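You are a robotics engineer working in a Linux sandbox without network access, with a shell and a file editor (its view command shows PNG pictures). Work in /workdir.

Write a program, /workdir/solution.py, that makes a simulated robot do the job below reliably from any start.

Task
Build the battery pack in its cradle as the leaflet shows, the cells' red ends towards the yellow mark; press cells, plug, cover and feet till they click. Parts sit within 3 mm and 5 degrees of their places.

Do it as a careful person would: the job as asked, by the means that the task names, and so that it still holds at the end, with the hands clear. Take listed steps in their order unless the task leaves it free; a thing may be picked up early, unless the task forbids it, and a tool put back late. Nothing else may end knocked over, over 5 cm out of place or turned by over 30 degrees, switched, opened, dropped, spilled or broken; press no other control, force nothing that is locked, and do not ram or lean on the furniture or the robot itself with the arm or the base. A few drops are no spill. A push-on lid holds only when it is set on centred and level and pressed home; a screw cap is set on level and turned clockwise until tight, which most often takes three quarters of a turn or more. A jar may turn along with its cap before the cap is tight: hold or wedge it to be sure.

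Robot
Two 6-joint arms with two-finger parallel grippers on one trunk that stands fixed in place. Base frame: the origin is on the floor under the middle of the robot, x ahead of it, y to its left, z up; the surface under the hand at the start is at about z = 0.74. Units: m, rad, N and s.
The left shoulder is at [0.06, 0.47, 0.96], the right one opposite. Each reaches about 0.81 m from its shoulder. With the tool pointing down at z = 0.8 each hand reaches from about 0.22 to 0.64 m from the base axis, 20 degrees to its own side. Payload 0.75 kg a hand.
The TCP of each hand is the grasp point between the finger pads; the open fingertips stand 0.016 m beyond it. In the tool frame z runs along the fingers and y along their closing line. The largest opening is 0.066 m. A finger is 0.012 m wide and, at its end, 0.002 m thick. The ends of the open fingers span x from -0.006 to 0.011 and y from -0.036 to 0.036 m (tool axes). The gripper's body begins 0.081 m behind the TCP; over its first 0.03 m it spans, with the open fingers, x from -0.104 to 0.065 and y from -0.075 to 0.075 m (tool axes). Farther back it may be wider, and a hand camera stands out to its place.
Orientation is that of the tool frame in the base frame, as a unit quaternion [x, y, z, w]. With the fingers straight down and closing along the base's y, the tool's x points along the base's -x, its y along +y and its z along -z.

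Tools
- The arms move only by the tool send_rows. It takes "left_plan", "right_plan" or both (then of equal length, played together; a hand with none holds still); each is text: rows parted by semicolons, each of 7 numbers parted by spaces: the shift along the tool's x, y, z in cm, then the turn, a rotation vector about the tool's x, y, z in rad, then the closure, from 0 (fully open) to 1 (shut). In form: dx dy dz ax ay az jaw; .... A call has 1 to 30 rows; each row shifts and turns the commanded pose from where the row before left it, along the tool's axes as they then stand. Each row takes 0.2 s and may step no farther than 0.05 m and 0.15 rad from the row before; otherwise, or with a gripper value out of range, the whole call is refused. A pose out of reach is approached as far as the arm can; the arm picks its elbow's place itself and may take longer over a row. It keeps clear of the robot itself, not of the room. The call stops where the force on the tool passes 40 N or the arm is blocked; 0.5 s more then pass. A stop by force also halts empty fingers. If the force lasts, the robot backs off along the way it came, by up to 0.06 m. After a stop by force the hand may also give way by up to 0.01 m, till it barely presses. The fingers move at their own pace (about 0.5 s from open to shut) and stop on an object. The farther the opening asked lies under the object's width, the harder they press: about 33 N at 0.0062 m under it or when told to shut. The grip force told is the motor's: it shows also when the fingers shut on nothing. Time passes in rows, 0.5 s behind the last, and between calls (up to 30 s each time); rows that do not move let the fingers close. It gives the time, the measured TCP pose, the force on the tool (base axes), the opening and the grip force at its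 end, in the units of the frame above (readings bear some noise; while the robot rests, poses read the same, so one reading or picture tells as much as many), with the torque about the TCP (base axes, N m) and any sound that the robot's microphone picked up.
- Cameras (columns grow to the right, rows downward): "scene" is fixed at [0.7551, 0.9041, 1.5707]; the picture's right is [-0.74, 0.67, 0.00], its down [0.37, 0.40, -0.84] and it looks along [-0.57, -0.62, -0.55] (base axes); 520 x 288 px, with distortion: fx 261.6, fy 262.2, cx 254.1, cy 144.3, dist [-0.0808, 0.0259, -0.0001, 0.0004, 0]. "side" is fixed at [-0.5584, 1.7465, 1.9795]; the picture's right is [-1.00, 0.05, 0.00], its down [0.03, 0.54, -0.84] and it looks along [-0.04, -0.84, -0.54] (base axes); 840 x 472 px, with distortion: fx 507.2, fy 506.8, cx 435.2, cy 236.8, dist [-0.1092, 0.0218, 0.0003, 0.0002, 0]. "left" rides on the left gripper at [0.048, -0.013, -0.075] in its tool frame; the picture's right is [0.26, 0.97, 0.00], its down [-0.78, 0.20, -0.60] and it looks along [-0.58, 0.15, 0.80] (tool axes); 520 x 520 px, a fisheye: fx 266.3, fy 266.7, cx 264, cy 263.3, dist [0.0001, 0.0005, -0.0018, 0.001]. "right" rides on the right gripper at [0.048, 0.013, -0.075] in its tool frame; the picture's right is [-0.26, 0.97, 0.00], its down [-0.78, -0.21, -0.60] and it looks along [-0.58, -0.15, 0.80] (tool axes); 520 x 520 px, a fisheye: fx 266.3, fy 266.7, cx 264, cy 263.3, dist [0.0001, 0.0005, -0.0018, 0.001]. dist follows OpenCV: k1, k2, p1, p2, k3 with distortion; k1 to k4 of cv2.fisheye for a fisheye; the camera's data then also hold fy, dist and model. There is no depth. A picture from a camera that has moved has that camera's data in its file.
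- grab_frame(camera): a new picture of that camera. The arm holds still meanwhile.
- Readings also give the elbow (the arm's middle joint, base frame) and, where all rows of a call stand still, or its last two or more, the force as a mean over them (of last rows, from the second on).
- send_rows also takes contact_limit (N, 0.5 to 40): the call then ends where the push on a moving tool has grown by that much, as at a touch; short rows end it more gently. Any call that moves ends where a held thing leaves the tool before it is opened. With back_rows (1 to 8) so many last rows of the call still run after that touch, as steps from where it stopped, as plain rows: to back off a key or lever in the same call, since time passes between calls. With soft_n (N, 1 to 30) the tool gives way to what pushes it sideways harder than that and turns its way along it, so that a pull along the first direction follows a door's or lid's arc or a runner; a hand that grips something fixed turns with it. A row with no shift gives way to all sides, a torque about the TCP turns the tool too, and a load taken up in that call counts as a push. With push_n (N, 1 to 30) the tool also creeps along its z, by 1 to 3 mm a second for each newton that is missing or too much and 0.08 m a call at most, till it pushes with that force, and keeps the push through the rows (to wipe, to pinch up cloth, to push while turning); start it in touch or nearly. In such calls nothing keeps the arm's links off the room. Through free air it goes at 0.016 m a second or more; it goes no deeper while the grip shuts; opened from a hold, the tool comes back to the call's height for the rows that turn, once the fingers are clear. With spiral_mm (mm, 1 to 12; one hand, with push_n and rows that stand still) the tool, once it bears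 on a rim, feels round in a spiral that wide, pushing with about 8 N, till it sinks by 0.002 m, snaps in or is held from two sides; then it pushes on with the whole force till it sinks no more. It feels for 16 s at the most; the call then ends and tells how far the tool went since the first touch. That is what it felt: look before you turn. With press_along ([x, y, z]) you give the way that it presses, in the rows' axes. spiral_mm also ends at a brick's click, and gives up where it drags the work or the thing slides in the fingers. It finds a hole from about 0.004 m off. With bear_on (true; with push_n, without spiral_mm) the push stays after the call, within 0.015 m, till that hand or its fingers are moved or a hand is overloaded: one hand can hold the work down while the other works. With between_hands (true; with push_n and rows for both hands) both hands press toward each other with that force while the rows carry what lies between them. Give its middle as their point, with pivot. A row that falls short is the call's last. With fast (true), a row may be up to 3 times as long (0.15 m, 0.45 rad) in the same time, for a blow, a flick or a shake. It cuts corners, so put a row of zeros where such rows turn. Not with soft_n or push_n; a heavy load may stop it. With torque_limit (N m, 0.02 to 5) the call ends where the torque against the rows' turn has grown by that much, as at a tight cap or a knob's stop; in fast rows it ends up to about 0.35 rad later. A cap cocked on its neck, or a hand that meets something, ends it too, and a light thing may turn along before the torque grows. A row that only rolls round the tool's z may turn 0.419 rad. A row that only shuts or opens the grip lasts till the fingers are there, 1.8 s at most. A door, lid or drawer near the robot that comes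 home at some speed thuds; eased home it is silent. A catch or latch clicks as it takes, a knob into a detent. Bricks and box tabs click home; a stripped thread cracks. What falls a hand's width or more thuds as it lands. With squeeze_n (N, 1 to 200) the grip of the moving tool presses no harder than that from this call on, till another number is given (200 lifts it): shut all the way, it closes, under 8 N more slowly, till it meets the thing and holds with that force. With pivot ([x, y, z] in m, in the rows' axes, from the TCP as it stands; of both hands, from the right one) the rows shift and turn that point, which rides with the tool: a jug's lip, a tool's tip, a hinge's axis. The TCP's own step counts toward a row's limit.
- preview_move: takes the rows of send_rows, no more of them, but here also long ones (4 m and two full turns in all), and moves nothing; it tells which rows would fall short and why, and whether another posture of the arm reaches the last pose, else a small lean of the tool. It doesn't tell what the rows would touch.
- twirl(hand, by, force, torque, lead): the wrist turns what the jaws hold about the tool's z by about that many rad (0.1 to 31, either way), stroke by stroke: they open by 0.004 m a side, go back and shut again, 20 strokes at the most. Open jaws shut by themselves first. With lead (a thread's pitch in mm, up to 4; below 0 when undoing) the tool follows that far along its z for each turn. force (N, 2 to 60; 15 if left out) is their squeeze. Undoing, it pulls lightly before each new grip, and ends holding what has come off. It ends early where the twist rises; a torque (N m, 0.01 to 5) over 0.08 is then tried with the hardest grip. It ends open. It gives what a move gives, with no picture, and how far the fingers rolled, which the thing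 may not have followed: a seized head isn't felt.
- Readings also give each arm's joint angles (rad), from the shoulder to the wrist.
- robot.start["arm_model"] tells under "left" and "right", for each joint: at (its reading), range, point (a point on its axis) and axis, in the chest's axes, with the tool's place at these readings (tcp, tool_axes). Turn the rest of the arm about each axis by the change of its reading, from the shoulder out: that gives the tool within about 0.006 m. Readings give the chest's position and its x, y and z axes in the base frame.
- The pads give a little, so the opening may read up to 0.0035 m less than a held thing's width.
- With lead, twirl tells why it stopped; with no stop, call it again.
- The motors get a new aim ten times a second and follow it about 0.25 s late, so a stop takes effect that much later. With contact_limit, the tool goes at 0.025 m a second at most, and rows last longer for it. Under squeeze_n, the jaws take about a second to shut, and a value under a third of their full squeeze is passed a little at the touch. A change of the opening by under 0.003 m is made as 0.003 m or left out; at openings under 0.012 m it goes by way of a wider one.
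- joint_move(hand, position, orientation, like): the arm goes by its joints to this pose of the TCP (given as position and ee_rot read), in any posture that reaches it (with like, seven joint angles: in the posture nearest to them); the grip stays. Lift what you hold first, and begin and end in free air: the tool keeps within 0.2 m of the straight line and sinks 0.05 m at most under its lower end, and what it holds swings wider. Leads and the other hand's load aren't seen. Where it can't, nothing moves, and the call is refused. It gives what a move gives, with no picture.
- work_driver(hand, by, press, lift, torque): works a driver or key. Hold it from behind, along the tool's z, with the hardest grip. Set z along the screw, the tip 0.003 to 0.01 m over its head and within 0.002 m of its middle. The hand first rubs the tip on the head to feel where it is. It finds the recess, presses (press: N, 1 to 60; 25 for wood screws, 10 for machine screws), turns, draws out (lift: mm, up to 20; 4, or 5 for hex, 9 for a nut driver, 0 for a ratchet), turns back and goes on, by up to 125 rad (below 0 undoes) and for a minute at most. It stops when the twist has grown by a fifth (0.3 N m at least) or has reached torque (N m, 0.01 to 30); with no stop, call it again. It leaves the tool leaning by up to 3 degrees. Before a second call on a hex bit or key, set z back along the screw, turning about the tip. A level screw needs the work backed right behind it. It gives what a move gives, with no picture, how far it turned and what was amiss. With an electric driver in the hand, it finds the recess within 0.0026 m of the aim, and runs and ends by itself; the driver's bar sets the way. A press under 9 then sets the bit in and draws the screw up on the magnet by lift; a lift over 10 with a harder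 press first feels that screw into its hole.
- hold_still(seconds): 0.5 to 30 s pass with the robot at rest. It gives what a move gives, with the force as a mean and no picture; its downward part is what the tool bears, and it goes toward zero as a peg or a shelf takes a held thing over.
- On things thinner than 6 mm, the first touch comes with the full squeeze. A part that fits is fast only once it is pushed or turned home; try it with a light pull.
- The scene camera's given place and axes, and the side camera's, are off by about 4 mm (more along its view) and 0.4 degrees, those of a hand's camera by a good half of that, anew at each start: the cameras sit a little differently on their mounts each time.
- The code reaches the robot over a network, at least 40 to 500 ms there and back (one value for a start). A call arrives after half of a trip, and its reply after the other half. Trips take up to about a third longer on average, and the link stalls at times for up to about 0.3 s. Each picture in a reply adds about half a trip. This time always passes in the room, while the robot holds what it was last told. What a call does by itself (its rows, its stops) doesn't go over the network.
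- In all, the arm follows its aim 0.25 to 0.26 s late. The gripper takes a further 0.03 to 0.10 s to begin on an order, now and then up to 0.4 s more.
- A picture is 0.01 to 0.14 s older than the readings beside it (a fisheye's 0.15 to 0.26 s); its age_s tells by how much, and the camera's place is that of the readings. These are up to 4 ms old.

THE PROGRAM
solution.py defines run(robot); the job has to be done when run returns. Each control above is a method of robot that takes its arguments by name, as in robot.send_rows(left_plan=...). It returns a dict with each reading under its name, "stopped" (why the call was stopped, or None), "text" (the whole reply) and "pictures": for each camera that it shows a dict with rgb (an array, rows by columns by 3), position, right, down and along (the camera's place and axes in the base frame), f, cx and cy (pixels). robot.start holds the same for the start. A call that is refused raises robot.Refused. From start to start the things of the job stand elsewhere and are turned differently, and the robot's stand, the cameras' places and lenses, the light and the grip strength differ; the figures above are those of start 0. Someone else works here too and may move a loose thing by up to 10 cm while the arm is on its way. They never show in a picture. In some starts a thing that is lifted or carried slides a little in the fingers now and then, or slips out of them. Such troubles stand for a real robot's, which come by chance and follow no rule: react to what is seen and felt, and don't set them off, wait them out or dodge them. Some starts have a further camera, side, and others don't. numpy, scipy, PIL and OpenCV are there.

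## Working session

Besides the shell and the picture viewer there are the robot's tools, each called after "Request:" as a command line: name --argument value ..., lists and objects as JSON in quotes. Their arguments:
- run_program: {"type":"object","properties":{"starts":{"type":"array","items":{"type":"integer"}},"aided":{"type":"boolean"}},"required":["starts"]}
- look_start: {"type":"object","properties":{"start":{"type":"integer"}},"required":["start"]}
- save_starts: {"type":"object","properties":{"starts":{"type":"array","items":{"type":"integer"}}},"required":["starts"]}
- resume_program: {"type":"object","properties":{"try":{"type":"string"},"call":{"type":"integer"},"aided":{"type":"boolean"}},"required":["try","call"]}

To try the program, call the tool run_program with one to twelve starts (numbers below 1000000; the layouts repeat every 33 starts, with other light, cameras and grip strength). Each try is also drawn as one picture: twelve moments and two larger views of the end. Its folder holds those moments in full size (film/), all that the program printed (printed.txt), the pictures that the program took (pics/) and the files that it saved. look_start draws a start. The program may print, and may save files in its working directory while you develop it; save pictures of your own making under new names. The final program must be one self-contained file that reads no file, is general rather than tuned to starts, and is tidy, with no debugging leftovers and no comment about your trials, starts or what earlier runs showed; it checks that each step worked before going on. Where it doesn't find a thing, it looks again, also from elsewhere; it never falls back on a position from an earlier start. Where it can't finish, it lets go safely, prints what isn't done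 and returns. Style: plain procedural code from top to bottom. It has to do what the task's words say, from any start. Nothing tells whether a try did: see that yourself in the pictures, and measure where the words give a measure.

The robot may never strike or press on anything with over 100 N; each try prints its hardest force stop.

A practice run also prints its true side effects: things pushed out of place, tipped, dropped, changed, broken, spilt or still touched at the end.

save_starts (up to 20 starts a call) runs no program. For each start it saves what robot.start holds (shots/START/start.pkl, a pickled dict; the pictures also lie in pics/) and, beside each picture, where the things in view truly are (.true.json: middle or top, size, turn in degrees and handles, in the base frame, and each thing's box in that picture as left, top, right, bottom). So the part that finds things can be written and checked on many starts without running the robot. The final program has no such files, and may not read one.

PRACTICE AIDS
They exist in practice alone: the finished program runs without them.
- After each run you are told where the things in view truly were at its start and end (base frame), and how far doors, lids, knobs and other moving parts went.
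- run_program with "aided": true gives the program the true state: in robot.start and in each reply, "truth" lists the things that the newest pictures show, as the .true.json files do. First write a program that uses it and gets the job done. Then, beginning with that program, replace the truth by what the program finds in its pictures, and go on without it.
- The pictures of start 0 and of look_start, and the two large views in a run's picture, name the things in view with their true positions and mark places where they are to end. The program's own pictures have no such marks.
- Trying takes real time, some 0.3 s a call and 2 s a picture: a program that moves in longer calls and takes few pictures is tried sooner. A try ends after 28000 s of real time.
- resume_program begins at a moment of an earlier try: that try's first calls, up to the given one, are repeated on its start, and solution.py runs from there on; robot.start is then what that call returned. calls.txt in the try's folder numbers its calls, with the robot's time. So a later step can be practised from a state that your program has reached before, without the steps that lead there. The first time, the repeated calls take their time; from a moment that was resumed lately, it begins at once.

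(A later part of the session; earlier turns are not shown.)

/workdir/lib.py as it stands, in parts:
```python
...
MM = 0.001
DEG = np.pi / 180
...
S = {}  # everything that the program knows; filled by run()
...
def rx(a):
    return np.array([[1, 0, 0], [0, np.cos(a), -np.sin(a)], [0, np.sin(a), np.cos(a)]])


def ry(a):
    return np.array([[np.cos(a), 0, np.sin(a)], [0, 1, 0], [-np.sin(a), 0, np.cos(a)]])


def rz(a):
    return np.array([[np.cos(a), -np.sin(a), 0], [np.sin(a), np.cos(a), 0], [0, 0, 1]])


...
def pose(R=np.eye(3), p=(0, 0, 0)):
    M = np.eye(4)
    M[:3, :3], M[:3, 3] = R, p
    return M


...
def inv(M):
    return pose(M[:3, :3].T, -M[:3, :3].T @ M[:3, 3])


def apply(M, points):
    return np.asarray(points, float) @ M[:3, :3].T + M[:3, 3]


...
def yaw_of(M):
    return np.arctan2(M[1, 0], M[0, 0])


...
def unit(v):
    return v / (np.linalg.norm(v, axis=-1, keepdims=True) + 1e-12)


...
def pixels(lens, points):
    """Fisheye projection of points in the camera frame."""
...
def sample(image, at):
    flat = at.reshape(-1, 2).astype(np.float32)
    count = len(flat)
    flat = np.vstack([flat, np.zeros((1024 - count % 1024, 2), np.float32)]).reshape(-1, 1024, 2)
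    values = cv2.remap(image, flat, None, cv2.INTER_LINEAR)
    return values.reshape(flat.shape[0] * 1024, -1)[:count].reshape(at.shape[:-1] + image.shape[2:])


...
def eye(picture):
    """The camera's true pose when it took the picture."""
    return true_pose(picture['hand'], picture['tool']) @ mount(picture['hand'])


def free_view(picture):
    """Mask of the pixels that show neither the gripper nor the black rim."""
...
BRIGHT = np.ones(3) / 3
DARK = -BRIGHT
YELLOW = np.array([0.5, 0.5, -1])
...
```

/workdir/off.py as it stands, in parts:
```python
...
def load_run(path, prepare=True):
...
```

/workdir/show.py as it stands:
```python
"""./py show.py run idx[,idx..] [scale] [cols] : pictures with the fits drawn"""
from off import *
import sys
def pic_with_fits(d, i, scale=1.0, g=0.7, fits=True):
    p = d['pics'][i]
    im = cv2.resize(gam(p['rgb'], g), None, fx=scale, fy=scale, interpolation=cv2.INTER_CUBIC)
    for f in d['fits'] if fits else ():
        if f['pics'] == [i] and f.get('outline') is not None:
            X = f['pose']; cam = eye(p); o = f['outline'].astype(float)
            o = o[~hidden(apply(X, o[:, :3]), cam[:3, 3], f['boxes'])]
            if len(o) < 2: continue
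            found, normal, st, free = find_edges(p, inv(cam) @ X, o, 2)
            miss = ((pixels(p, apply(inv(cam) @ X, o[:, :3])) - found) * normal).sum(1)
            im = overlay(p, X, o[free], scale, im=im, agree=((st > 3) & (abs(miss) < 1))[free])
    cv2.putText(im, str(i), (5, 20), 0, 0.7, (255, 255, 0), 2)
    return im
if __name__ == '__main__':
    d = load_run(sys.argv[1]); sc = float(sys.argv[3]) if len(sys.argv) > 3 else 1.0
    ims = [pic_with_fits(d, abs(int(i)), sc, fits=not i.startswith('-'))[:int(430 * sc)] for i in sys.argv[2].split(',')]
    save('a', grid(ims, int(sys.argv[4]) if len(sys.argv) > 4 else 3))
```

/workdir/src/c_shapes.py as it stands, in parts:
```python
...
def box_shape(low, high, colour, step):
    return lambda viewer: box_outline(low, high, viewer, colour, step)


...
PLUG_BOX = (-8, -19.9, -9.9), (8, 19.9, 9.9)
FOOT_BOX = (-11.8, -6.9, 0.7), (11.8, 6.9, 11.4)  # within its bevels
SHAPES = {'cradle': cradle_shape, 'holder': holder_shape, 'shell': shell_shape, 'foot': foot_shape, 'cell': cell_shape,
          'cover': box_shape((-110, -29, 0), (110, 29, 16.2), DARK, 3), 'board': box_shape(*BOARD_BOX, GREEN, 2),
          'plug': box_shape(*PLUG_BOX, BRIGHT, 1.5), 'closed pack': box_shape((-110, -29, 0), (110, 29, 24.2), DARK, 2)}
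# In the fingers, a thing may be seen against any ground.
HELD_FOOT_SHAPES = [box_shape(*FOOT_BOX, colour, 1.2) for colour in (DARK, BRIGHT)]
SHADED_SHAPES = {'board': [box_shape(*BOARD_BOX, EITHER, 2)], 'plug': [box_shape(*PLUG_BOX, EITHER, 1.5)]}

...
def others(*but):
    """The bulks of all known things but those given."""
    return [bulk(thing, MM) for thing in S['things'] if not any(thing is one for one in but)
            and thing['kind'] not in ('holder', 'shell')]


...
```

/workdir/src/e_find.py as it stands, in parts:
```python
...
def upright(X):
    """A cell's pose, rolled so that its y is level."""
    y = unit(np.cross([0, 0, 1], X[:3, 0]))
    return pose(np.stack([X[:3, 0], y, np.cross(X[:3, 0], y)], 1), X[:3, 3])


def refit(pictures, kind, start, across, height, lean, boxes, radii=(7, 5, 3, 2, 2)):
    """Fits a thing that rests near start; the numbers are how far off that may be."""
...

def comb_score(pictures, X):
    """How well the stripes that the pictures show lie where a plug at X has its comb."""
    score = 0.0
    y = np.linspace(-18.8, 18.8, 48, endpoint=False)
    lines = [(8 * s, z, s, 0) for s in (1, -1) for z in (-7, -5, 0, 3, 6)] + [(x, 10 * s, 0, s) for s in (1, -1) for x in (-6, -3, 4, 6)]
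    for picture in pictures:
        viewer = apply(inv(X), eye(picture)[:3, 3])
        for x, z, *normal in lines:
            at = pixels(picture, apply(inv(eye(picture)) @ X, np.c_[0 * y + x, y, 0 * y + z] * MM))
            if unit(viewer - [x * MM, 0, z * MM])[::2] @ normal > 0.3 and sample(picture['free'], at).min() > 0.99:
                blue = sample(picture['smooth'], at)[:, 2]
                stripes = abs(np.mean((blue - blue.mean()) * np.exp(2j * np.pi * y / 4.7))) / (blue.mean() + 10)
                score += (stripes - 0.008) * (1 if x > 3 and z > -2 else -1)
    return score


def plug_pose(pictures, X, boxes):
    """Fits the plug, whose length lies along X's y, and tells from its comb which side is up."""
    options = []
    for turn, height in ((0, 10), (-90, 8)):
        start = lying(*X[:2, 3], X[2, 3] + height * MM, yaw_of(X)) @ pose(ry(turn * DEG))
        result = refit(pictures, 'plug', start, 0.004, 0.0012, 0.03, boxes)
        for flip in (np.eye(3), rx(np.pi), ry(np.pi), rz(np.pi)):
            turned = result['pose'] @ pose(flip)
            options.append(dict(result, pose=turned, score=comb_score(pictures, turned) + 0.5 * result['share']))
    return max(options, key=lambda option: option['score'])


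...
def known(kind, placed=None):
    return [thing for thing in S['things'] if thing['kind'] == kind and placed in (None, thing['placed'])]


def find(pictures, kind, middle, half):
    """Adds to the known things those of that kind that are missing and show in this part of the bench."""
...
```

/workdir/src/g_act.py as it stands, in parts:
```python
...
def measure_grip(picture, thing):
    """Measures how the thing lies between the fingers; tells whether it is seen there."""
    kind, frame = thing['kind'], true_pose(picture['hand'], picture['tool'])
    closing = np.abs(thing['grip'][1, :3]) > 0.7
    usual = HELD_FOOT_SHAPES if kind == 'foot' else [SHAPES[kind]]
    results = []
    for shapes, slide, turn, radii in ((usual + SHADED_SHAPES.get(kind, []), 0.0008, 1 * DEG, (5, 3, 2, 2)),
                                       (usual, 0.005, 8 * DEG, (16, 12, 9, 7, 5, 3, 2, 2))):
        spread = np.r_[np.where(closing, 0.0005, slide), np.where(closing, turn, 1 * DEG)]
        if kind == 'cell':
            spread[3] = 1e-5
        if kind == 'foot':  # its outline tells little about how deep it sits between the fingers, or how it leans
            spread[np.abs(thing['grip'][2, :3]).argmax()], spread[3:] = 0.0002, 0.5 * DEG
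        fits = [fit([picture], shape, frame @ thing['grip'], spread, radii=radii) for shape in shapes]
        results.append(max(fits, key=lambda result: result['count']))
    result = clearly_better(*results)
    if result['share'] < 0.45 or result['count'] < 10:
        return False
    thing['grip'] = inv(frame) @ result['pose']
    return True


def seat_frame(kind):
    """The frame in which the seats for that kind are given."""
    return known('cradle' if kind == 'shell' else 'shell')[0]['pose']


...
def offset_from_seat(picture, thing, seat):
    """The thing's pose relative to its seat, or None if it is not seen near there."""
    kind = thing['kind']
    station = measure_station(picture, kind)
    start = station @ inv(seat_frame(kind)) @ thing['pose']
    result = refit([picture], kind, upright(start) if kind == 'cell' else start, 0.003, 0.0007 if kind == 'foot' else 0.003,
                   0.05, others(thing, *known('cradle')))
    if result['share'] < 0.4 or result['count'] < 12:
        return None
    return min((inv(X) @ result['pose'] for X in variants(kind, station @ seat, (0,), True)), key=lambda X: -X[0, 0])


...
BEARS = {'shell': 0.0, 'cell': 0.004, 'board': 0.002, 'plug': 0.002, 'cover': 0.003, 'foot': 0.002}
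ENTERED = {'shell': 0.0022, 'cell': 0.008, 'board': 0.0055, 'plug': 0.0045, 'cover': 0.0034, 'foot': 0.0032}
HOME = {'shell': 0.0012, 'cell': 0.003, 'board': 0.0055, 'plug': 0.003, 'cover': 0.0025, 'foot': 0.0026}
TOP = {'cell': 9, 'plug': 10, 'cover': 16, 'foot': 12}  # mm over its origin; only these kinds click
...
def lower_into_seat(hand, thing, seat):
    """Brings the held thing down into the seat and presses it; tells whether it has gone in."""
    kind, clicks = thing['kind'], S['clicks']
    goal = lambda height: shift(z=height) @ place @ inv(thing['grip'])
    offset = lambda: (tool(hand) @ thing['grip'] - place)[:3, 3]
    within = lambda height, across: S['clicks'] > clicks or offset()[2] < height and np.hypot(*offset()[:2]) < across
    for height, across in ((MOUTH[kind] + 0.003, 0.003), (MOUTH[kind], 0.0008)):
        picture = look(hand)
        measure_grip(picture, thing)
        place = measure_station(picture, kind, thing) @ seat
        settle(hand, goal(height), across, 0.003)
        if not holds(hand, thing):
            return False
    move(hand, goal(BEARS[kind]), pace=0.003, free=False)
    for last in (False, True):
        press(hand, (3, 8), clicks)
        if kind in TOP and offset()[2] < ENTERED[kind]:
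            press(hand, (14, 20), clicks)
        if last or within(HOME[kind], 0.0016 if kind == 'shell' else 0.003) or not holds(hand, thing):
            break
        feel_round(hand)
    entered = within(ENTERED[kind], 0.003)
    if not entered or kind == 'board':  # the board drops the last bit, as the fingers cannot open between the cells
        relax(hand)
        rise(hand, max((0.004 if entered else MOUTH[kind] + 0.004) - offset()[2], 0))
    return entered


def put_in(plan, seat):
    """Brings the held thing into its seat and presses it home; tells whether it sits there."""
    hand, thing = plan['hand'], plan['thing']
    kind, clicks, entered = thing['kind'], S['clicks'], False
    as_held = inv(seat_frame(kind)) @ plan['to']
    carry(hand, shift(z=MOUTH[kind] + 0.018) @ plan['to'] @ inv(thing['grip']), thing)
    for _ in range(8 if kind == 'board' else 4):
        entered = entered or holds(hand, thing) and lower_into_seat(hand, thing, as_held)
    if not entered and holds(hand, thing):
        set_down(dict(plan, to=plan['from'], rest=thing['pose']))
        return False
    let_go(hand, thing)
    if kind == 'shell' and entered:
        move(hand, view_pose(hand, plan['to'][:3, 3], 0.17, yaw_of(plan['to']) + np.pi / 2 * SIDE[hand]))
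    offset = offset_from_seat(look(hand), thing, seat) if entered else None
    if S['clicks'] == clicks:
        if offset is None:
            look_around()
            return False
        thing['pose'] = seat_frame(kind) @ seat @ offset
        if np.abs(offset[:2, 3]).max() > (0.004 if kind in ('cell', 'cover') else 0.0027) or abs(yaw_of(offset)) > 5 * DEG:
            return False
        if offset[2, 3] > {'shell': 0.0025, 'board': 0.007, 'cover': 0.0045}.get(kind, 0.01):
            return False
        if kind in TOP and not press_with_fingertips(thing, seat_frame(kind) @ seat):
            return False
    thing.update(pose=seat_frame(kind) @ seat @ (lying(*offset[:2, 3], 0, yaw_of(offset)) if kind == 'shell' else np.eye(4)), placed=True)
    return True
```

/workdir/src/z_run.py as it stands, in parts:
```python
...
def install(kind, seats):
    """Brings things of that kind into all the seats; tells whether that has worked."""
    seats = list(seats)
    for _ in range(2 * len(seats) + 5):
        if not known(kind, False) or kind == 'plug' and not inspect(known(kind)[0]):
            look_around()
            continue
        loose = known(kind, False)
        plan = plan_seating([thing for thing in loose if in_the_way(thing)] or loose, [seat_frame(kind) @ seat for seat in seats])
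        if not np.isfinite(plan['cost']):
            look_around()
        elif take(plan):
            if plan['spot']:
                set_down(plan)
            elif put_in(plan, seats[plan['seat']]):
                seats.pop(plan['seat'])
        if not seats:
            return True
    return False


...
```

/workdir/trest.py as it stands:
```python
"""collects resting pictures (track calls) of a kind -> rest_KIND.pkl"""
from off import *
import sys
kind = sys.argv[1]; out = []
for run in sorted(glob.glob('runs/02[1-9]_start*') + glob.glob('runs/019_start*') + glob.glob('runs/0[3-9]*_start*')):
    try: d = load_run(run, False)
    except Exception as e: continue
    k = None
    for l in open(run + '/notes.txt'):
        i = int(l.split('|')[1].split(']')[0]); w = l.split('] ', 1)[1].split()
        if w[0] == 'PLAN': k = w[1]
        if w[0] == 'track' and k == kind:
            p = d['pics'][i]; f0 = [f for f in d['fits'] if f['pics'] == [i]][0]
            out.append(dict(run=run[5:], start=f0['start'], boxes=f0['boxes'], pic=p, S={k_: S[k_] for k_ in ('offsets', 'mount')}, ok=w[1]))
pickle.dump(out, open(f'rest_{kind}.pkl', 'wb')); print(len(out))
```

```bash
cd /workdir && python3 - <<'EOF'
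def sub(p, a, b):
    s = open(p).read(); assert s.count(a) == 1, (p, a, s.count(a)); open(p, 'w').write(s.replace(a, b))
sub('src/c_shapes.py', '''# In the fingers, a thing may be seen against any ground.
HELD_FOOT_SHAPES = [box_shape(*FOOT_BOX, colour, 1.2) for colour in (DARK, BRIGHT)]
''', '''# In the fingers, a thing may be seen against any ground and in any shade.
HELD_SHAPES = {'foot': [box_shape(*FOOT_BOX, colour, 1.2) for colour in (DARK, BRIGHT)],
               'plug': [box_shape(*PLUG_BOX, colour, 1.5) for colour in (YELLOW, BRIGHT)]}
''')
sub('src/g_act.py', "usual = HELD_FOOT_SHAPES if kind == 'foot' else [SHAPES[kind]]", "usual = HELD_SHAPES.get(kind, [SHAPES[kind]])")
sub('src/e_find.py', '''def comb_score(pictures, X):
    """How well the stripes that the pictures show lie where a plug at X has its comb."""
    score = 0.0
    y = np.linspace(-18.8, 18.8, 48, endpoint=False)
    lines = [(8 * s, z, s, 0) for s in (1, -1) for z in (-7, -5, 0, 3, 6)] + [(x, 10 * s, 0, s) for s in (1, -1) for x in (-6, -3, 4, 6)]
    for picture in pictures:
        viewer = apply(inv(X), eye(picture)[:3, 3])
        for x, z, *normal in lines:
            at = pixels(picture, apply(inv(eye(picture)) @ X, np.c_[0 * y + x, y, 0 * y + z] * MM))
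            if unit(viewer - [x * MM, 0, z * MM])[::2] @ normal > 0.3 and sample(picture['free'], at).min() > 0.99:
                blue = sample(picture['smooth'], at)[:, 2]
                stripes = abs(np.mean((blue - blue.mean()) * np.exp(2j * np.pi * y / 4.7))) / (blue.mean() + 10)
                score += (stripes - 0.008) * (1 if x > 3 and z > -2 else -1)
    return score
''', '''def comb_score(picture, X):
    """How well the stripes that the picture shows lie where a plug at X has its comb."""
    score = 0.0
    y = np.linspace(-18.8, 18.8, 48, endpoint=False)
    lines = [(8 * s, z, s, 0) for s in (1, -1) for z in (-7, -5, 0, 3, 6)] + [(x, 10 * s, 0, s) for s in (1, -1) for x in (-6, -3, 4, 6)]
    viewer = apply(inv(X), eye(picture)[:3, 3])
    for x, z, *normal in lines:
        at = pixels(picture, apply(inv(eye(picture)) @ X, np.c_[0 * y + x, y, 0 * y + z] * MM))
        if unit(viewer - [x * MM, 0, z * MM])[::2] @ normal > 0.3 and sample(picture['free'], at).min() > 0.99:
            blue = sample(picture['smooth'], at)[:, 2]
            stripes = abs(np.mean((blue - blue.mean()) * np.exp(2j * np.pi * y / 4.7))) / (blue.mean() + 10)
            score += (stripes - 0.008) * (1 if x > 3 and z > -2 else -1)
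    return score
''')
sub('src/e_find.py', '''        result = refit(pictures, 'plug', start, 0.004, 0.0012, 0.03, boxes)
        for flip in (np.eye(3), rx(np.pi), ry(np.pi), rz(np.pi)):
            turned = result['pose'] @ pose(flip)
            options.append(dict(result, pose=turned, score=comb_score(pictures, turned) + 0.5 * result['share']))
''', '''        results = [refit([picture], 'plug', start, 0.004, 0.0012, 0.03, boxes) for picture in pictures]
        best = max(results, key=lambda result: result['count'])
        for flip in (np.eye(3), rx(np.pi), ry(np.pi), rz(np.pi)):
            score = sum(comb_score(picture, result['pose'] @ pose(flip)) + 0.25 * result['share'] for picture, result in zip(pictures, results))
            options.append(dict(best, pose=best['pose'] @ pose(flip), score=score))
''')
sub('src/g_act.py', '''    start = station @ inv(seat_frame(kind)) @ thing['pose']
    result = refit([picture], kind, upright(start) if kind == 'cell' else start, 0.003, 0.0007 if kind == 'foot' else 0.003,
                   0.05, others(thing, *known('cradle')))
''', '''    start = station @ (seat if kind == 'board' else inv(seat_frame(kind)) @ thing['pose'])
    height, lean = (0.0007, 0.02) if kind in ('foot', 'board') else (0.003, 0.05)
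    result = refit([picture], kind, upright(start) if kind == 'cell' else start, 0.003, height, lean, others(thing, *known('cradle')))
''')
sub('src/g_act.py', "{'shell': 0.0025, 'board': 0.007, 'cover': 0.0045}", "{'shell': 0.0025, 'cover': 0.0045}")
sub('src/g_act.py', "'cover': 0.0034, 'foot': 0.0032}", "'cover': 0.0034, 'foot': 0.0028}")
sub('src/g_act.py', "'cover': 0.0025, 'foot': 0.0026}", "'cover': 0.0025, 'foot': 0.0012}")
sub('src/g_act.py', "    entered = within(ENTERED[kind], 0.003)\n", "    entered = within((HOME if kind == 'foot' else ENTERED)[kind], 0.003)\n")
sub('src/z_run.py', "range(2 * len(seats) + 5)", "range(2 * len(seats) + 10)")
EOF
./build.sh dev/trace.py; cat > t2.py <<'EOF'
from off import *
for run in sorted(glob.glob('runs/021_*') + glob.glob('runs/019_*')):
    d = None
    for l in open(run + '/notes.txt'):
        if 'INSPECT' in l:
            d = d or load_run(run, False)
            i = int(l.split('|')[1].split(']')[0]); P = d['pics'][i - 1:i + 1]
            for p in P: p['smooth'] = cv2.GaussianBlur(p['rgb'].astype(np.float32), (0, 0), 0.7); p['free'] = free_view(p)
            th = [t for t in P[0]['things'] if t['kind'] == 'plug'][0]
            S['things'] = [t for t in P[0]['things'] if t['kind'] != 'plug']
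            find(P, 'plug', th['pose'][:2, 3], (0.06, 0.06))
            k = known('plug')
            tr = [x for p in d['pics'][:i + 1] for x in (p.get('truth') or []) if x['name'] == 'plug block']
            tr = tr[-1] if tr else {}
            print(run[5:], i, l.split('INSPECT')[1].strip()[:40], '->', k and (k[0]['pose'][2, :3].round(), round(yaw_of(k[0]['pose'] @ pose(rz(np.pi / 2))) / DEG)), tr.get('centre', tr.get('middle', [0] * 3))[2], tr.get('yaw'))
EOF
./py t2.py
```

```text
019_start0 84 True [array([ 1., -0., -0.])] -> (array([ 1., -0.,  0.]), 176) 0.748 -95.0
019_start0 91 True [array([0., 0., 1.])] -> (array([ 0., -0.,  1.]), 0) 0.75 -91.0
019_start11 96 True [array([ 1., -0.,  0.])] -> (array([ 1., -0.,  0.]), 87) 0.748 176.0
019_start11 103 True [array([-0.,  0.,  1.])] -> (array([-0.,  0.,  1.]), -1) 0.75 -91.0
019_start12 85 True [array([ 1., -0.,  0.])] -> (array([ 1., -0., -0.]), -58) 0.748 31.0
019_start12 92 True [array([ 1., -0.,  0.])] -> (array([1., 0., 0.]), -180) 0.748 -91.0
019_start12 99 True [array([-0., -0.,  1.])] -> (array([ 0., -0.,  1.]), -165) 0.75 104.0
019_start14 97 True [array([1., 0., 0.])] -> (array([1., 0., 0.]), 35) 0.748 124.0
019_start14 104 True [array([ 0., -0.,  1.])] -> (array([ 0., -0.,  1.]), -151) 0.75 118.0
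019_start15 93 True [array([ 1., -0.,  0.])] -> (array([ 1., -0.,  0.]), -11) 0.748 78.0
019_start15 100 True [array([ 1., -0.,  0.])] -> (array([1., 0., 0.]), 165) 0.748 -106.0
019_start15 107 True [array([0., 0., 1.])] -> (array([ 0., -0.,  1.]), -29) 0.75 -120.0
019_start8 81 True [array([1., 0., 0.])] -> (array([ 1.,  0., -0.]), -57) 0.748 33.0
019_start8 88 True [array([ 1., -0., -0.])] -> (array([ 1., -0., -0.]), -119) 0.748 -29.0
019_start8 95 True [array([0., 0., 1.])] -> (array([ 0., -0.,  1.]), -1) 0.75 -91.0
021_start35 90 True [array([1., 0., 0.])] -> (array([1., 0., 0.]), 39) 0.748 129.0
021_start35 97 True [array([ 0., -0.,  1.])] -> (array([ 0., -0.,  1.]), -105) 0.75 166.0
021_start40 81 True [array([ 1., -0.,  0.])] -> (array([1., 0., 0.]), 62) 0.748 153.0
021_start40 88 True [array([ 0., -0.,  1.])] -> (array([ 0., -0.,  1.]), 179) 0.75 91.0
021_start43 86 True [array([1., 0., 0.])] -> (array([1., 0., 0.]), 35) 0.748 124.0
021_start43 93 True [array([-0., -0.,  1.])] -> (array([-0., -0.,  1.]), -30) 0.75 -120.0
021_start49 87 True [array([ 1., -0.,  0.])] -> (array([ 1., -0., -0.]), -177) 0.748 -87.0
021_start49 94 True [array([-0., -0.,  1.])] -> (array([ 0., -0.,  1.]), -165) 0.75 105.0
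021_start53 87 True [array([ 1.,  0., -0.])] -> (array([ 1., -0., -0.]), 133) 0.748 -137.0
021_start53 94 True [array([-0.,  0.,  1.])] -> (array([-0.,  0.,  1.]), -44) 0.75 -135.0
021_start54 107 True [array([ 1., -0., -0.])] -> (array([ 1., -0.,  0.]), -65) 0.748 25.0
021_start54 120 True [array([ 1., -0.,  0.])] -> (array([1., 0., 0.]), -65) 0.748 25.0
021_start54 127 True [array([1., 0., 0.])] -> (array([ 1., -0., -0.]), 0) 0.748 91.0
021_start54 134 True [array([ 0., -0.,  1.])] -> (array([ 0., -0.,  1.]), 0) 0.75 -89.0
021_start60 92 False [] -> (array([ 1., -0., -0.]), 165) 0.748 -105.0
021_start60 102 False [] -> (array([ 1., -0.,  0.]), 165) 0.748 -105.0
021_start60 112 False [] -> (array([ 1., -0.,  0.]), 165) 0.748 -105.0
021_start60 122 False [] -> (array([ 1., -0.,  0.]), 165) 0.748 -105.0
021_start60 132 True [array([ 1., -0.,  0.])] -> (array([ 1., -0.,  0.]), 165) 0.748 -105.0
021_start60 139 True [array([ 1.,  0., -0.])] -> (array([ 1.,  0., -0.]), 90) 0.748 -180.0
021_start60 152 True [array([ 1.,  0., -0.])] -> (array([ 1.,  0., -0.]), 91) 0.748 -180.0
021_start63 82 True [array([1., 0., 0.])] -> (array([1., 0., 0.]), 15) 0.748 105.0
021_start63 89 True [array([0., 0., 1.])] -> (array([ 0., -0.,  1.]), -45) 0.75 -136.0
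```

Request:
run_program --starts '[23,24,25,26,28,29,31,32,34,36]' --aided true

```text
start 23: the program ran to its end; ended at 1022 s after 536 calls; force stops 1, the hardest at 40 N; side effects: none; picture: runs/024_start23/film.png
truly, at the start (base frame, m): battery shell middle [0.427, 0.249, 0.747], turned 10.0 degrees; protection board middle [0.392, 0.0, 0.753], turned -90.0 degrees; battery cell middle [0.468, 0.052, 0.755], turned -77.0 degrees; battery cell middle [0.489, -0.037, 0.755], turned -74.0 degrees; battery cell middle [0.554, 0.138, 0.749], turned -81.0 degrees; battery cell middle [0.561, 0.037, 0.749], turned -108.0 degrees; battery cell middle [0.291, 0.008, 0.749], turned 81.0 degrees; battery cell middle [0.377, 0.149, 0.749], turned -179.0 degrees; plug block middle [0.544, -0.274, 0.748], turned -111.0 degrees; battery cover middle [0.427, -0.188, 0.75], turned 8.0 degrees; rubber foot middle [0.442, -0.104, 0.746], turned -77.0 degrees; rubber foot middle [0.48, -0.291, 0.746], turned 38.0 degrees; cell holder middle [0.353, 0.0, 0.745], turned -90.0 degrees; laptop drive middle [0.492, 0.375, 0.795], turned -125.0 degrees; drive holder middle [0.492, 0.375, 0.753], turned -125.0 degrees; leaflet middle [0.723, 0.059, 0.873], turned -95.0 degrees
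truly, at the end (base frame, m): battery shell middle [0.492, 0.0, 0.753], turned -90.0 degrees; protection board middle [0.392, 0.0, 0.753], turned -90.0 degrees; battery cell middle [0.477, -0.061, 0.758], turned -91.0 degrees; battery cell middle [0.506, -0.061, 0.758], turned -90.0 degrees; battery cell middle [0.506, 0.079, 0.759], turned -91.0 degrees; battery cell middle [0.561, 0.037, 0.749], turned -108.0 degrees; battery cell middle [0.417, 0.018, 0.749], turned -90.0 degrees; battery cell middle [0.506, 0.009, 0.758], turned -89.0 degrees; plug block middle [0.544, -0.274, 0.748], turned -111.0 degrees; battery cover middle [0.427, -0.188, 0.75], turned 8.0 degrees; rubber foot middle [0.442, -0.104, 0.746], turned -77.0 degrees; rubber foot middle [0.48, -0.291, 0.746], turned 38.0 degrees; cell holder middle [0.353, 0.0, 0.745], turned -90.0 degrees; leaflet middle [0.723, 0.059, 0.873], turned -95.0 degrees; laptop drive middle [0.492, 0.375, 0.795], turned -125.0 degrees; green network lead middle [0.466, 0.515, 0.743]
Traceback (most recent call last):
  File "solution.py", line 1950, in run
    try: _run(robot)
         ~~~~^^^^^^^
  File "solution.py", line 1825, in run
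    if not install(kind, seats):
           ~~~~~~~^^^^^^^^^^^^^
  File "solution.py", line 1810, in install
    elif put_in(plan, seats[plan['seat']]):
         ~~~~~~^^^^^^^^^^^^^^^^^^^^^^^^^^^
  File "solution.py", line 1927, in put_in
    if CUR['bad'] > 4: raise Exception('too many bad puts')
                       ^^^^^^^^^^^^^^^^^^^^^^^^^^^^^^^^^^^^
Exception: too many bad puts
S1116112 anchor spiral anchor spiral sh- anchor spiral sh- anchor spiral sh+ ce+ anchor spiral ce+ anchor spiral anchor spiral anchor spiral anchor spiral ce- anchor spiral anchor spiral anchor spiral anchor spiral ce- anchor spiral ce+ ce+ anchor spiral STOP tips- ce- cpu 34

start 24: the program ran to its end; ended at 1018 s after 586 calls; force stops 2, the hardest at 40 N; side effects: none; picture: runs/024_start24/film.png
truly, at the start (base frame, m): battery shell middle [0.465, 0.177, 0.747], turned 5.0 degrees; protection board middle [0.429, -0.036, 0.753], turned -104.0 degrees; battery cell middle [0.357, -0.015, 0.753], turned 165.0 degrees; battery cell middle [0.403, 0.127, 0.749], turned -164.0 degrees; battery cell middle [0.612, 0.062, 0.749], turned 122.0 degrees; battery cell middle [0.522, 0.066, 0.755], turned -126.0 degrees; battery cell middle [0.516, -0.037, 0.755], turned 25.0 degrees; battery cell middle [0.626, -0.203, 0.749], turned -87.0 degrees; plug block middle [0.605, -0.284, 0.748], turned 60.0 degrees; battery cover middle [0.487, -0.205, 0.75], turned 2.0 degrees; rubber foot middle [0.498, -0.34, 0.746], turned -157.0 degrees; rubber foot middle [0.481, -0.27, 0.746], turned -2.0 degrees; cell holder middle [0.391, -0.027, 0.745], turned -104.0 degrees; dusty fan middle [0.497, -0.47, 0.746], turned -78.0 degrees; laptop drive middle [0.542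, 0.375, 0.795], turned -125.0 degrees; drive holder middle [0.542, 0.375, 0.753], turned -125.0 degrees
truly, at the end (base frame, m): battery shell middle [0.541, 0.001, 0.753], turned -90.0 degrees; protection board middle [0.541, 0.01, 0.758], turned -90.0 degrees; battery cell middle [0.556, -0.06, 0.759], turned -90.0 degrees; battery cell middle [0.556, 0.08, 0.758], turned -89.0 degrees; battery cell middle [0.527, 0.08, 0.758], turned -90.0 degrees; battery cell middle [0.556, 0.01, 0.759], turned -90.0 degrees; battery cell middle [0.527, -0.06, 0.758], turned -90.0 degrees; battery cell middle [0.527, 0.01, 0.759], turned -90.0 degrees; plug block middle [0.541, -0.11, 0.759], turned -90.0 degrees; battery cover middle [0.541, 0.01, 0.763], turned 90.0 degrees; rubber foot middle [0.541, 0.088, 0.777], turned 90.0 degrees; rubber foot middle [0.541, -0.068, 0.777], turned -90.0 degrees; laptop drive middle [0.542, 0.375, 0.795], turned -125.0 degrees; dusty fan middle [0.497, -0.47, 0.746], turned -78.0 degrees; green network lead middle [0.516, 0.515, 0.743]; drive holder middle [0.542, 0.375, 0.753], turned -125.0 degrees
S1116112 anchor spiral sh+ ce+ ce+ ce+ ce+ ce+ ce+ S1116112 anchor spiral bo+ anchor spiral pl+ anchor spiral anchor spiral co+ fo+ fo+ cpu 59

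start 25: the program ran to its end; ended at 890 s after 488 calls; force stops 1, the hardest at 40 N; side effects: none; picture: runs/024_start25/film.png
truly, at the start (base frame, m): battery shell middle [0.402, 0.174, 0.747], turned 173.0 degrees; protection board middle [0.381, -0.082, 0.753], turned -91.0 degrees; battery cell middle [0.461, -0.12, 0.755], turned 52.0 degrees; battery cell middle [0.249, 0.034, 0.749], turned -67.0 degrees; battery cell middle [0.424, 0.072, 0.752], turned 8.0 degrees; battery cell middle [0.438, 0.024, 0.753], turned -5.0 degrees; battery cell middle [0.579, -0.23, 0.749], turned -72.0 degrees; battery cell middle [0.562, -0.084, 0.749], turned -115.0 degrees; plug block middle [0.582, -0.396, 0.748], turned 57.0 degrees; battery cover middle [0.411, -0.272, 0.75], turned -2.0 degrees; rubber foot middle [0.365, -0.373, 0.746], turned -8.0 degrees; rubber foot middle [0.546, 0.05, 0.746], turned 99.0 degrees; dusty fan middle [0.447, -0.52, 0.746], turned -78.0 degrees; cell holder middle [0.342, -0.082, 0.745], turned -91.0 degrees; laptop drive middle [0.492, 0.325, 0.795], turned -125.0 degrees; thumb nut middle [0.49, -0.648, 0.781], turned -90.0 degrees
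truly, at the end (base frame, m): battery shell middle [0.492, -0.051, 0.753], turned -90.0 degrees; protection board middle [0.492, -0.041, 0.758], turned -90.0 degrees; battery cell middle [0.507, -0.112, 0.758], turned -90.0 degrees; battery cell middle [0.507, 0.028, 0.759], turned -91.0 degrees; battery cell middle [0.507, -0.042, 0.758], turned -90.0 degrees; battery cell middle [0.477, -0.111, 0.758], turned -89.0 degrees; battery cell middle [0.478, -0.041, 0.758], turned -90.0 degrees; plug block middle [0.492, -0.161, 0.759], turned -90.0 degrees; battery cover middle [0.492, -0.042, 0.763], turned -90.0 degrees; rubber foot middle [0.492, -0.12, 0.777], turned 91.0 degrees; rubber foot middle [0.493, 0.036, 0.777], turned 90.0 degrees; dusty fan middle [0.447, -0.52, 0.746], turned -78.0 degrees; green network lead middle [0.466, 0.465, 0.743]; laptop drive middle [0.492, 0.325, 0.795], turned -125.0 degrees; drive holder middle [0.492, 0.325, 0.753], turned -125.0 degrees; green plug middle [0.542, 0.419, 0.746], turned -90.0 degrees
S1116112 anchor spiral sh+ ce+ ce+ ce+ ce+ ce+ ce+ bo+ anchor spiral pl+ co+ fo+ S1116112 fo+ cpu 46

start 26: the program ran to its end; ended at 702 s after 449 calls; force stops 1, the hardest at 40 N; side effects: none; picture: runs/024_start26/film.png
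truly, at the start (base frame, m): battery shell middle [0.557, 0.259, 0.747], turned 101.0 degrees; protection board middle [0.392, 0.1, 0.753], turned -90.0 degrees; battery cell middle [0.315, 0.346, 0.749], turned 79.0 degrees; battery cell middle [0.423, 0.342, 0.749], turned -74.0 degrees; battery cell middle [0.341, -0.138, 0.749], turned -65.0 degrees; battery cell middle [0.35, 0.216, 0.753], turned 74.0 degrees; battery cell middle [0.509, -0.247, 0.749], turned 94.0 degrees; battery cell middle [0.279, 0.043, 0.749], turned -89.0 degrees; plug block middle [0.335, -0.229, 0.748], turned 93.0 degrees; battery cover middle [0.503, -0.078, 0.75], turned 180.0 degrees; rubber foot middle [0.393, -0.301, 0.746], turned 73.0 degrees; rubber foot middle [0.438, 0.111, 0.746], turned -33.0 degrees; cell holder middle [0.353, 0.1, 0.745], turned -90.0 degrees; laptop drive middle [0.492, 0.475, 0.795], turned -125.0 degrees; dusty fan middle [0.447, -0.37, 0.746], turned -78.0 degrees; drive holder middle [0.492, 0.475, 0.753], turned -125.0 degrees
truly, at the end (base frame, m): battery shell middle [0.493, 0.101, 0.753], turned -90.0 degrees; protection board middle [0.492, 0.11, 0.758], turned 90.0 degrees; battery cell middle [0.478, 0.11, 0.758], turned -90.0 degrees; battery cell middle [0.507, 0.11, 0.759], turned -91.0 degrees; battery cell middle [0.478, 0.18, 0.759], turned -90.0 degrees; battery cell middle [0.507, 0.04, 0.759], turned -90.0 degrees; battery cell middle [0.478, 0.04, 0.758], turned -89.0 degrees; battery cell middle [0.507, 0.18, 0.759], turned -91.0 degrees; plug block middle [0.493, -0.01, 0.759], turned -90.0 degrees; battery cover middle [0.493, 0.11, 0.763], turned -90.0 degrees; rubber foot middle [0.493, 0.188, 0.777], turned 90.0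 degrees; laptop drive middle [0.492, 0.475, 0.795], turned -125.0 degrees; thumb nut middle [0.49, -0.498, 0.781], turned -90.0 degrees; dusty fan middle [0.447, -0.37, 0.746], turned -78.0 degrees; clamp bar middle [0.49, -0.528, 0.777], turned -90.0 degrees; thumb nut middle [0.49, -0.558, 0.781], turned -90.0 degrees
S1116112 anchor spiral sh+ ce+ ce+ S1116112 ce+ ce+ ce+ ce+ bo+ anchor spiral pl+ anchor anchor spiral tips+ co+ fo+ S1116111 S1116111 S1116112 fo+ cpu 41

start 28: the program ran to its end; ended at 890 s after 484 calls; force stops 0; side effects: none; picture: runs/024_start28/film.png
truly, at the start (base frame, m): battery shell middle [0.429, 0.29, 0.747], turned 1.0 degrees; protection board middle [0.38, 0.093, 0.753], turned -85.0 degrees; battery cell middle [0.322, 0.216, 0.752], turned -41.0 degrees; battery cell middle [0.456, 0.159, 0.755], turned -172.0 degrees; battery cell middle [0.485, 0.084, 0.755], turned -118.0 degrees; battery cell middle [0.617, -0.025, 0.749], turned -108.0 degrees; battery cell middle [0.589, 0.086, 0.749], turned 108.0 degrees; battery cell middle [0.544, 0.192, 0.753], turned -146.0 degrees; plug block middle [0.351, -0.206, 0.748], turned -3.0 degrees; battery cover middle [0.53, -0.163, 0.75], turned 124.0 degrees; rubber foot middle [0.35, -0.144, 0.746], turned 43.0 degrees; rubber foot middle [0.341, -0.075, 0.746], turned -24.0 degrees; cell holder middle [0.341, 0.09, 0.745], turned -85.0 degrees; dusty fan middle [0.447, -0.37, 0.746], turned -78.0 degrees; laptop drive middle [0.492, 0.475, 0.795], turned -125.0 degrees
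truly, at the end (base frame, m): battery shell middle [0.493, 0.1, 0.753], turned -90.0 degrees; protection board middle [0.492, 0.108, 0.758], turned 90.0 degrees; battery cell middle [0.507, 0.109, 0.758], turned -90.0 degrees; battery cell middle [0.507, 0.179, 0.759], turned -91.0 degrees; battery cell middle [0.478, 0.039, 0.758], turned -90.0 degrees; battery cell middle [0.478, 0.179, 0.759], turned -91.0 degrees; battery cell middle [0.478, 0.109, 0.758], turned -90.0 degrees; battery cell middle [0.507, 0.039, 0.758], turned -91.0 degrees; plug block middle [0.493, -0.011, 0.759], turned -90.0 degrees; battery cover middle [0.493, 0.109, 0.763], turned -90.0 degrees; rubber foot middle [0.493, 0.187, 0.777], turned 89.0 degrees; rubber foot middle [0.492, 0.03, 0.778], turned -91.0 degrees; laptop drive middle [0.492, 0.475, 0.795], turned -125.0 degrees; thumb nut middle [0.49, -0.498, 0.781], turned -90.0 degrees; dusty fan middle [0.447, -0.37, 0.746], turned -78.0 degrees; clamp bar middle [0.49, -0.528, 0.777], turned -90.0 degrees
S1116112 S1116112 sh+ ce+ ce+ ce+ ce+ ce+ ce+ bo+ pl+ anchor spiral tips+ co+ anchor spiral fo+ tips+ fo+ cpu 53

start 29: the program ran to its end; ended at 609 s after 411 calls; force stops 0; side effects: none; picture: runs/024_start29/film.png
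truly, at the start (base frame, m): battery shell middle [0.476, 0.268, 0.747], turned -27.0 degrees; protection board middle [0.392, 0.05, 0.753], turned -90.0 degrees; battery cell middle [0.435, -0.058, 0.749], turned -104.0 degrees; battery cell middle [0.559, 0.097, 0.749], turned 118.0 degrees; battery cell middle [0.479, 0.103, 0.755], turned 100.0 degrees; battery cell middle [0.325, 0.073, 0.755], turned -143.0 degrees; battery cell middle [0.426, -0.329, 0.749], turned 141.0 degrees; battery cell middle [0.326, -0.134, 0.749], turned -167.0 degrees; plug block middle [0.563, -0.008, 0.748], turned -48.0 degrees; battery cover middle [0.467, -0.165, 0.75], turned -13.0 degrees; rubber foot middle [0.669, -0.25, 0.746], turned 59.0 degrees; rubber foot middle [0.429, -0.249, 0.746], turned -157.0 degrees; cell holder middle [0.353, 0.05, 0.745], turned -90.0 degrees; laptop drive middle [0.492, 0.425, 0.795], turned -125.0 degrees; dusty fan middle [0.447, -0.42, 0.746], turned -78.0 degrees; drive holder middle [0.492, 0.425, 0.753], turned -125.0 degrees
truly, at the end (base frame, m): battery shell middle [0.493, 0.05, 0.753], turned -90.0 degrees; protection board middle [0.497, 0.055, 0.767], turned -90.0 degrees; battery cell middle [0.478, 0.059, 0.758], turned -90.0 degrees; battery cell middle [0.478, 0.129, 0.759], turned -91.0 degrees; battery cell middle [0.507, 0.059, 0.758], turned -90.0 degrees; battery cell middle [0.507, 0.129, 0.758], turned -91.0 degrees; battery cell middle [0.507, -0.011, 0.759], turned -90.0 degrees; battery cell middle [0.478, -0.011, 0.758], turned -89.0 degrees; plug block middle [0.563, -0.008, 0.748], turned -48.0 degrees; battery cover middle [0.467, -0.165, 0.75], turned -13.0 degrees; rubber foot middle [0.669, -0.25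, 0.746], turned 59.0 degrees; rubber foot middle [0.429, -0.249, 0.746], turned -157.0 degrees; laptop drive middle [0.492, 0.425, 0.795], turned -125.0 degrees; leaflet middle [0.737, 0.035, 0.873], turned -83.0 degrees; drive holder middle [0.492, 0.425, 0.753], turned -125.0 degrees; dusty fan middle [0.447, -0.42, 0.746], turned -78.0 degrees
Traceback (most recent call last):
  File "solution.py", line 1950, in run
    try: _run(robot)
         ~~~~^^^^^^^
  File "solution.py", line 1825, in run
    if not install(kind, seats):
           ~~~~~~~^^^^^^^^^^^^^
  File "solution.py", line 1801, in install
    look_around()
    ~~~~~~~~~~~^^
  File "solution.py", line 1457, in look_around
    survey(overview())
    ~~~~~~^^^^^^^^^^^^
  File "solution.py", line 1947, in survey
    if CUR['surveys'] > 7: raise Exception('too many surveys')
                           ^^^^^^^^^^^^^^^^^^^^^^^^^^^^^^^^^^^
Exception: too many surveys
S1116112 slip S1116112 sh+ ce+ slip S1116112 ce+ ce+ ce+ ce+ slip S1116112 ce+ S1116012 bo- S1116012 S1116012 S1116012 cpu 72

start 31: the program ran to its end; ended at 667 s after 419 calls; force stops 0; side effects: none; picture: runs/024_start31/film.png
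truly, at the start (base frame, m): battery shell middle [0.423, 0.125, 0.747], turned -8.0 degrees; protection board middle [0.314, -0.125, 0.753], turned -83.0 degrees; battery cell middle [0.531, -0.065, 0.749], turned -77.0 degrees; battery cell middle [0.443, -0.162, 0.755], turned -150.0 degrees; battery cell middle [0.42, -0.046, 0.755], turned 150.0 degrees; battery cell middle [0.397, 0.085, 0.749], turned 2.0 degrees; battery cell middle [0.544, -0.183, 0.749], turned 136.0 degrees; battery cell middle [0.35, -0.46, 0.749], turned 134.0 degrees; plug block middle [0.279, -0.305, 0.748], turned 17.0 degrees; battery cover middle [0.425, -0.331, 0.75], turned 5.0 degrees; rubber foot middle [0.373, -0.232, 0.746], turned -59.0 degrees; rubber foot middle [0.54, -0.397, 0.746], turned -30.0 degrees; laptop drive middle [0.442, 0.275, 0.795], turned -125.0 degrees; cell holder middle [0.275, -0.13, 0.745], turned -83.0 degrees; drive holder middle [0.442, 0.275, 0.753], turned -125.0 degrees; dusty fan middle [0.397, -0.57, 0.746], turned -78.0 degrees
truly, at the end (base frame, m): battery shell middle [0.442, -0.1, 0.753], turned -90.0 degrees; protection board middle [0.442, -0.091, 0.758], turned 90.0 degrees; battery cell middle [0.427, -0.021, 0.758], turned -89.0 degrees; battery cell middle [0.456, -0.021, 0.759], turned -90.0 degrees; battery cell middle [0.456, -0.161, 0.758], turned -90.0 degrees; battery cell middle [0.427, -0.161, 0.759], turned -90.0 degrees; battery cell middle [0.456, -0.091, 0.758], turned -89.0 degrees; battery cell middle [0.427, -0.091, 0.759], turned -89.0 degrees; plug block middle [0.442, -0.21, 0.759], turned -90.0 degrees; battery cover middle [0.442, -0.091, 0.763], turned -90.0 degrees; rubber foot middle [0.442, -0.013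, 0.777], turned 90.0 degrees; green network lead middle [0.416, 0.415, 0.743]; dusty fan middle [0.397, -0.57, 0.746], turned -78.0 degrees; laptop drive middle [0.442, 0.275, 0.795], turned -125.0 degrees; green plug middle [0.492, 0.461, 0.746], turned -90.0 degrees; green plug middle [0.492, 0.369, 0.746], turned -90.0 degrees
S1116112 sh+ ce+ ce+ ce+ ce+ ce+ ce+ S1116112 bo+ pl+ co+ fo+ fo+ cpu 38

start 32: the program ran to its end; ended at 12 s after 14 calls; force stops 0; side effects: none; picture: runs/024_start32/film.png
truly, at the start (base frame, m): battery shell middle [0.448, 0.13, 0.747], turned -179.0 degrees; protection board middle [0.369, -0.06, 0.753], turned -83.0 degrees; battery cell middle [0.31, -0.017, 0.753], turned 118.0 degrees; battery cell middle [0.473, -0.184, 0.755], turned -16.0 degrees; battery cell middle [0.524, 0.035, 0.755], turned 26.0 degrees; battery cell middle [0.581, -0.056, 0.749], turned 67.0 degrees; battery cell middle [0.398, -0.014, 0.749], turned 118.0 degrees; battery cell middle [0.551, -0.274, 0.749], turned -169.0 degrees; plug block middle [0.308, -0.459, 0.748], turned -155.0 degrees; battery cover middle [0.407, -0.347, 0.75], turned 71.0 degrees; rubber foot middle [0.42, -0.117, 0.746], turned -79.0 degrees; rubber foot middle [0.559, -0.386, 0.746], turned -109.0 degrees; cell holder middle [0.33, -0.064, 0.745], turned -83.0 degrees; laptop drive middle [0.492, 0.325, 0.795], turned -125.0 degrees; drive holder middle [0.492, 0.325, 0.753], turned -125.0 degrees; leaflet middle [0.714, -0.123, 0.873], turned -89.0 degrees
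truly, at the end (base frame, m): battery shell middle [0.448, 0.13, 0.747], turned -179.0 degrees; protection board middle [0.369, -0.06, 0.753], turned -83.0 degrees; battery cell middle [0.31, -0.017, 0.753], turned 118.0 degrees; battery cell middle [0.473, -0.184, 0.755], turned -16.0 degrees; battery cell middle [0.524, 0.035, 0.755], turned 26.0 degrees; battery cell middle [0.581, -0.056, 0.749], turned 67.0 degrees; battery cell middle [0.398, -0.014, 0.749], turned 118.0 degrees; battery cell middle [0.551, -0.274, 0.749], turned -169.0 degrees; plug block middle [0.308, -0.459, 0.748], turned -155.0 degrees; battery cover middle [0.407, -0.347, 0.75], turned 71.0 degrees; rubber foot middle [0.42, -0.117, 0.746], turned -79.0 degrees; rubber foot middle [0.559, -0.386, 0.746], turned -109.0 degrees; laptop drive middle [0.492, 0.325, 0.795], turned -125.0 degrees; leaflet middle [0.714, -0.123, 0.873], turned -89.0 degrees; drive holder middle [0.492, 0.325, 0.753], turned -125.0 degrees; green plug middle [0.542, 0.419, 0.746], turned -90.0 degrees
Nothing is done: the cradle was not found.
 cpu 1

start 34: the program ran to its end; ended at 739 s after 442 calls; force stops 0; side effects: none; picture: runs/024_start34/film.png
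truly, at the start (base frame, m): battery shell middle [0.51, 0.307, 0.747], turned 8.0 degrees; protection board middle [0.389, 0.042, 0.753], turned -89.0 degrees; battery cell middle [0.474, 0.083, 0.755], turned 110.0 degrees; battery cell middle [0.34, 0.169, 0.752], turned -127.0 degrees; battery cell middle [0.48, -0.012, 0.755], turned -127.0 degrees; battery cell middle [0.546, 0.081, 0.753], turned 151.0 degrees; battery cell middle [0.345, -0.312, 0.749], turned -49.0 degrees; battery cell middle [0.344, -0.059, 0.753], turned -179.0 degrees; plug block middle [0.665, -0.259, 0.748], turned -136.0 degrees; battery cover middle [0.441, -0.163, 0.75], turned -3.0 degrees; rubber foot middle [0.429, -0.07, 0.746], turned 1.0 degrees; rubber foot middle [0.584, -0.056, 0.746], turned -75.0 degrees; cell holder middle [0.35, 0.041, 0.745], turned -89.0 degrees; laptop drive middle [0.492, 0.425, 0.795], turned -125.0 degrees; drive holder middle [0.492, 0.425, 0.753], turned -125.0 degrees
truly, at the end (base frame, m): battery shell middle [0.492, 0.05, 0.753], turned -90.0 degrees; battery cell middle [0.506, 0.059, 0.758], turned -91.0 degrees; battery cell middle [0.477, 0.129, 0.758], turned -90.0 degrees; battery cell middle [0.506, 0.129, 0.759], turned -90.0 degrees; battery cell middle [0.477, 0.059, 0.759], turned -90.0 degrees; battery cell middle [0.506, -0.011, 0.758], turned -89.0 degrees; battery cell middle [0.477, -0.011, 0.758], turned -90.0 degrees; plug block middle [0.492, -0.06, 0.759], turned -90.0 degrees; battery cover middle [0.492, 0.059, 0.763], turned 90.0 degrees; rubber foot middle [0.491, -0.019, 0.778], turned -90.0 degrees; rubber foot middle [0.492, 0.137, 0.777], turned 91.0 degrees; laptop drive middle [0.492, 0.425, 0.795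], turned -125.0 degrees; dusty fan middle [0.447, -0.42, 0.746], turned -78.0 degrees; thumb nut middle [0.49, -0.548, 0.781], turned -90.0 degrees; drive holder middle [0.492, 0.425, 0.753], turned -125.0 degrees; green network lead middle [0.466, 0.565, 0.743]
S1116112 sh+ ce+ ce+ ce+ ce+ ce+ ce+ bo+ pl+ co+ fo+ fo+ cpu 38

start 36: the program ran to its end; ended at 1103 s after 642 calls; force stops 0; side effects: none; picture: runs/024_start36/film.png
truly, at the start (base frame, m): battery shell middle [0.492, 0.145, 0.747], turned 15.0 degrees; protection board middle [0.409, -0.113, 0.753], turned -93.0 degrees; battery cell middle [0.435, -0.135, 0.749], turned -116.0 degrees; battery cell middle [0.552, 0.064, 0.749], turned -180.0 degrees; battery cell middle [0.614, -0.102, 0.749], turned -101.0 degrees; battery cell middle [0.376, 0.048, 0.749], turned 0.0 degrees; battery cell middle [0.494, -0.071, 0.754], turned 21.0 degrees; battery cell middle [0.35, -0.013, 0.753], turned -22.0 degrees; plug block middle [0.541, -0.405, 0.748], turned 50.0 degrees; battery cover middle [0.455, -0.297, 0.75], turned 0.0 degrees; rubber foot middle [0.674, -0.38, 0.746], turned -89.0 degrees; rubber foot middle [0.363, -0.434, 0.746], turned -162.0 degrees; cell holder middle [0.37, -0.111, 0.745], turned -93.0 degrees; laptop drive middle [0.542, 0.275, 0.795], turned -125.0 degrees; drive holder middle [0.542, 0.275, 0.753], turned -125.0 degrees; dusty fan middle [0.497, -0.57, 0.746], turned -78.0 degrees
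truly, at the end (base frame, m): battery shell middle [0.542, -0.1, 0.753], turned -90.0 degrees; protection board middle [0.543, -0.09, 0.758], turned 90.0 degrees; battery cell middle [0.528, -0.091, 0.758], turned -90.0 degrees; battery cell middle [0.528, -0.021, 0.758], turned -89.0 degrees; battery cell middle [0.557, -0.021, 0.758], turned -90.0 degrees; battery cell middle [0.557, -0.161, 0.758], turned -90.0 degrees; battery cell middle [0.557, -0.091, 0.759], turned -90.0 degrees; battery cell middle [0.528, -0.161, 0.758], turned -89.0 degrees; plug block middle [0.542, -0.21, 0.759], turned -90.0 degrees; battery cover middle [0.542, -0.091, 0.763], turned -90.0 degrees; rubber foot middle [0.543, -0.013, 0.777], turned 90.0 degrees; rubber foot middle [0.542, -0.169, 0.777], turned 90.0 degrees; green network lead middle [0.516, 0.415, 0.743]; dusty fan middle [0.497, -0.57, 0.746], turned -78.0 degrees; laptop drive middle [0.542, 0.275, 0.795], turned -125.0 degrees; drive holder middle [0.542, 0.275, 0.753], turned -125.0 degrees
S1116112 anchor spiral anchor spiral anchor spiral sh+ slip S1116112 ce+ ce+ slip S1116112 ce- anchor spiral ce+ slip S1116112 ce+ ce+ S1116112 anchor spiral ce+ anchor spiral bo+ anchor spiral anchor spiral pl+ anchor spiral co+ anchor spiral fo+ fo+ cpu 72
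```

```bash
cd /workdir; ./py show.py runs/024_start32 -0,-1,-2,-3,-4,-5,-6,-7 0.75 4
```

```text
(no output)
```

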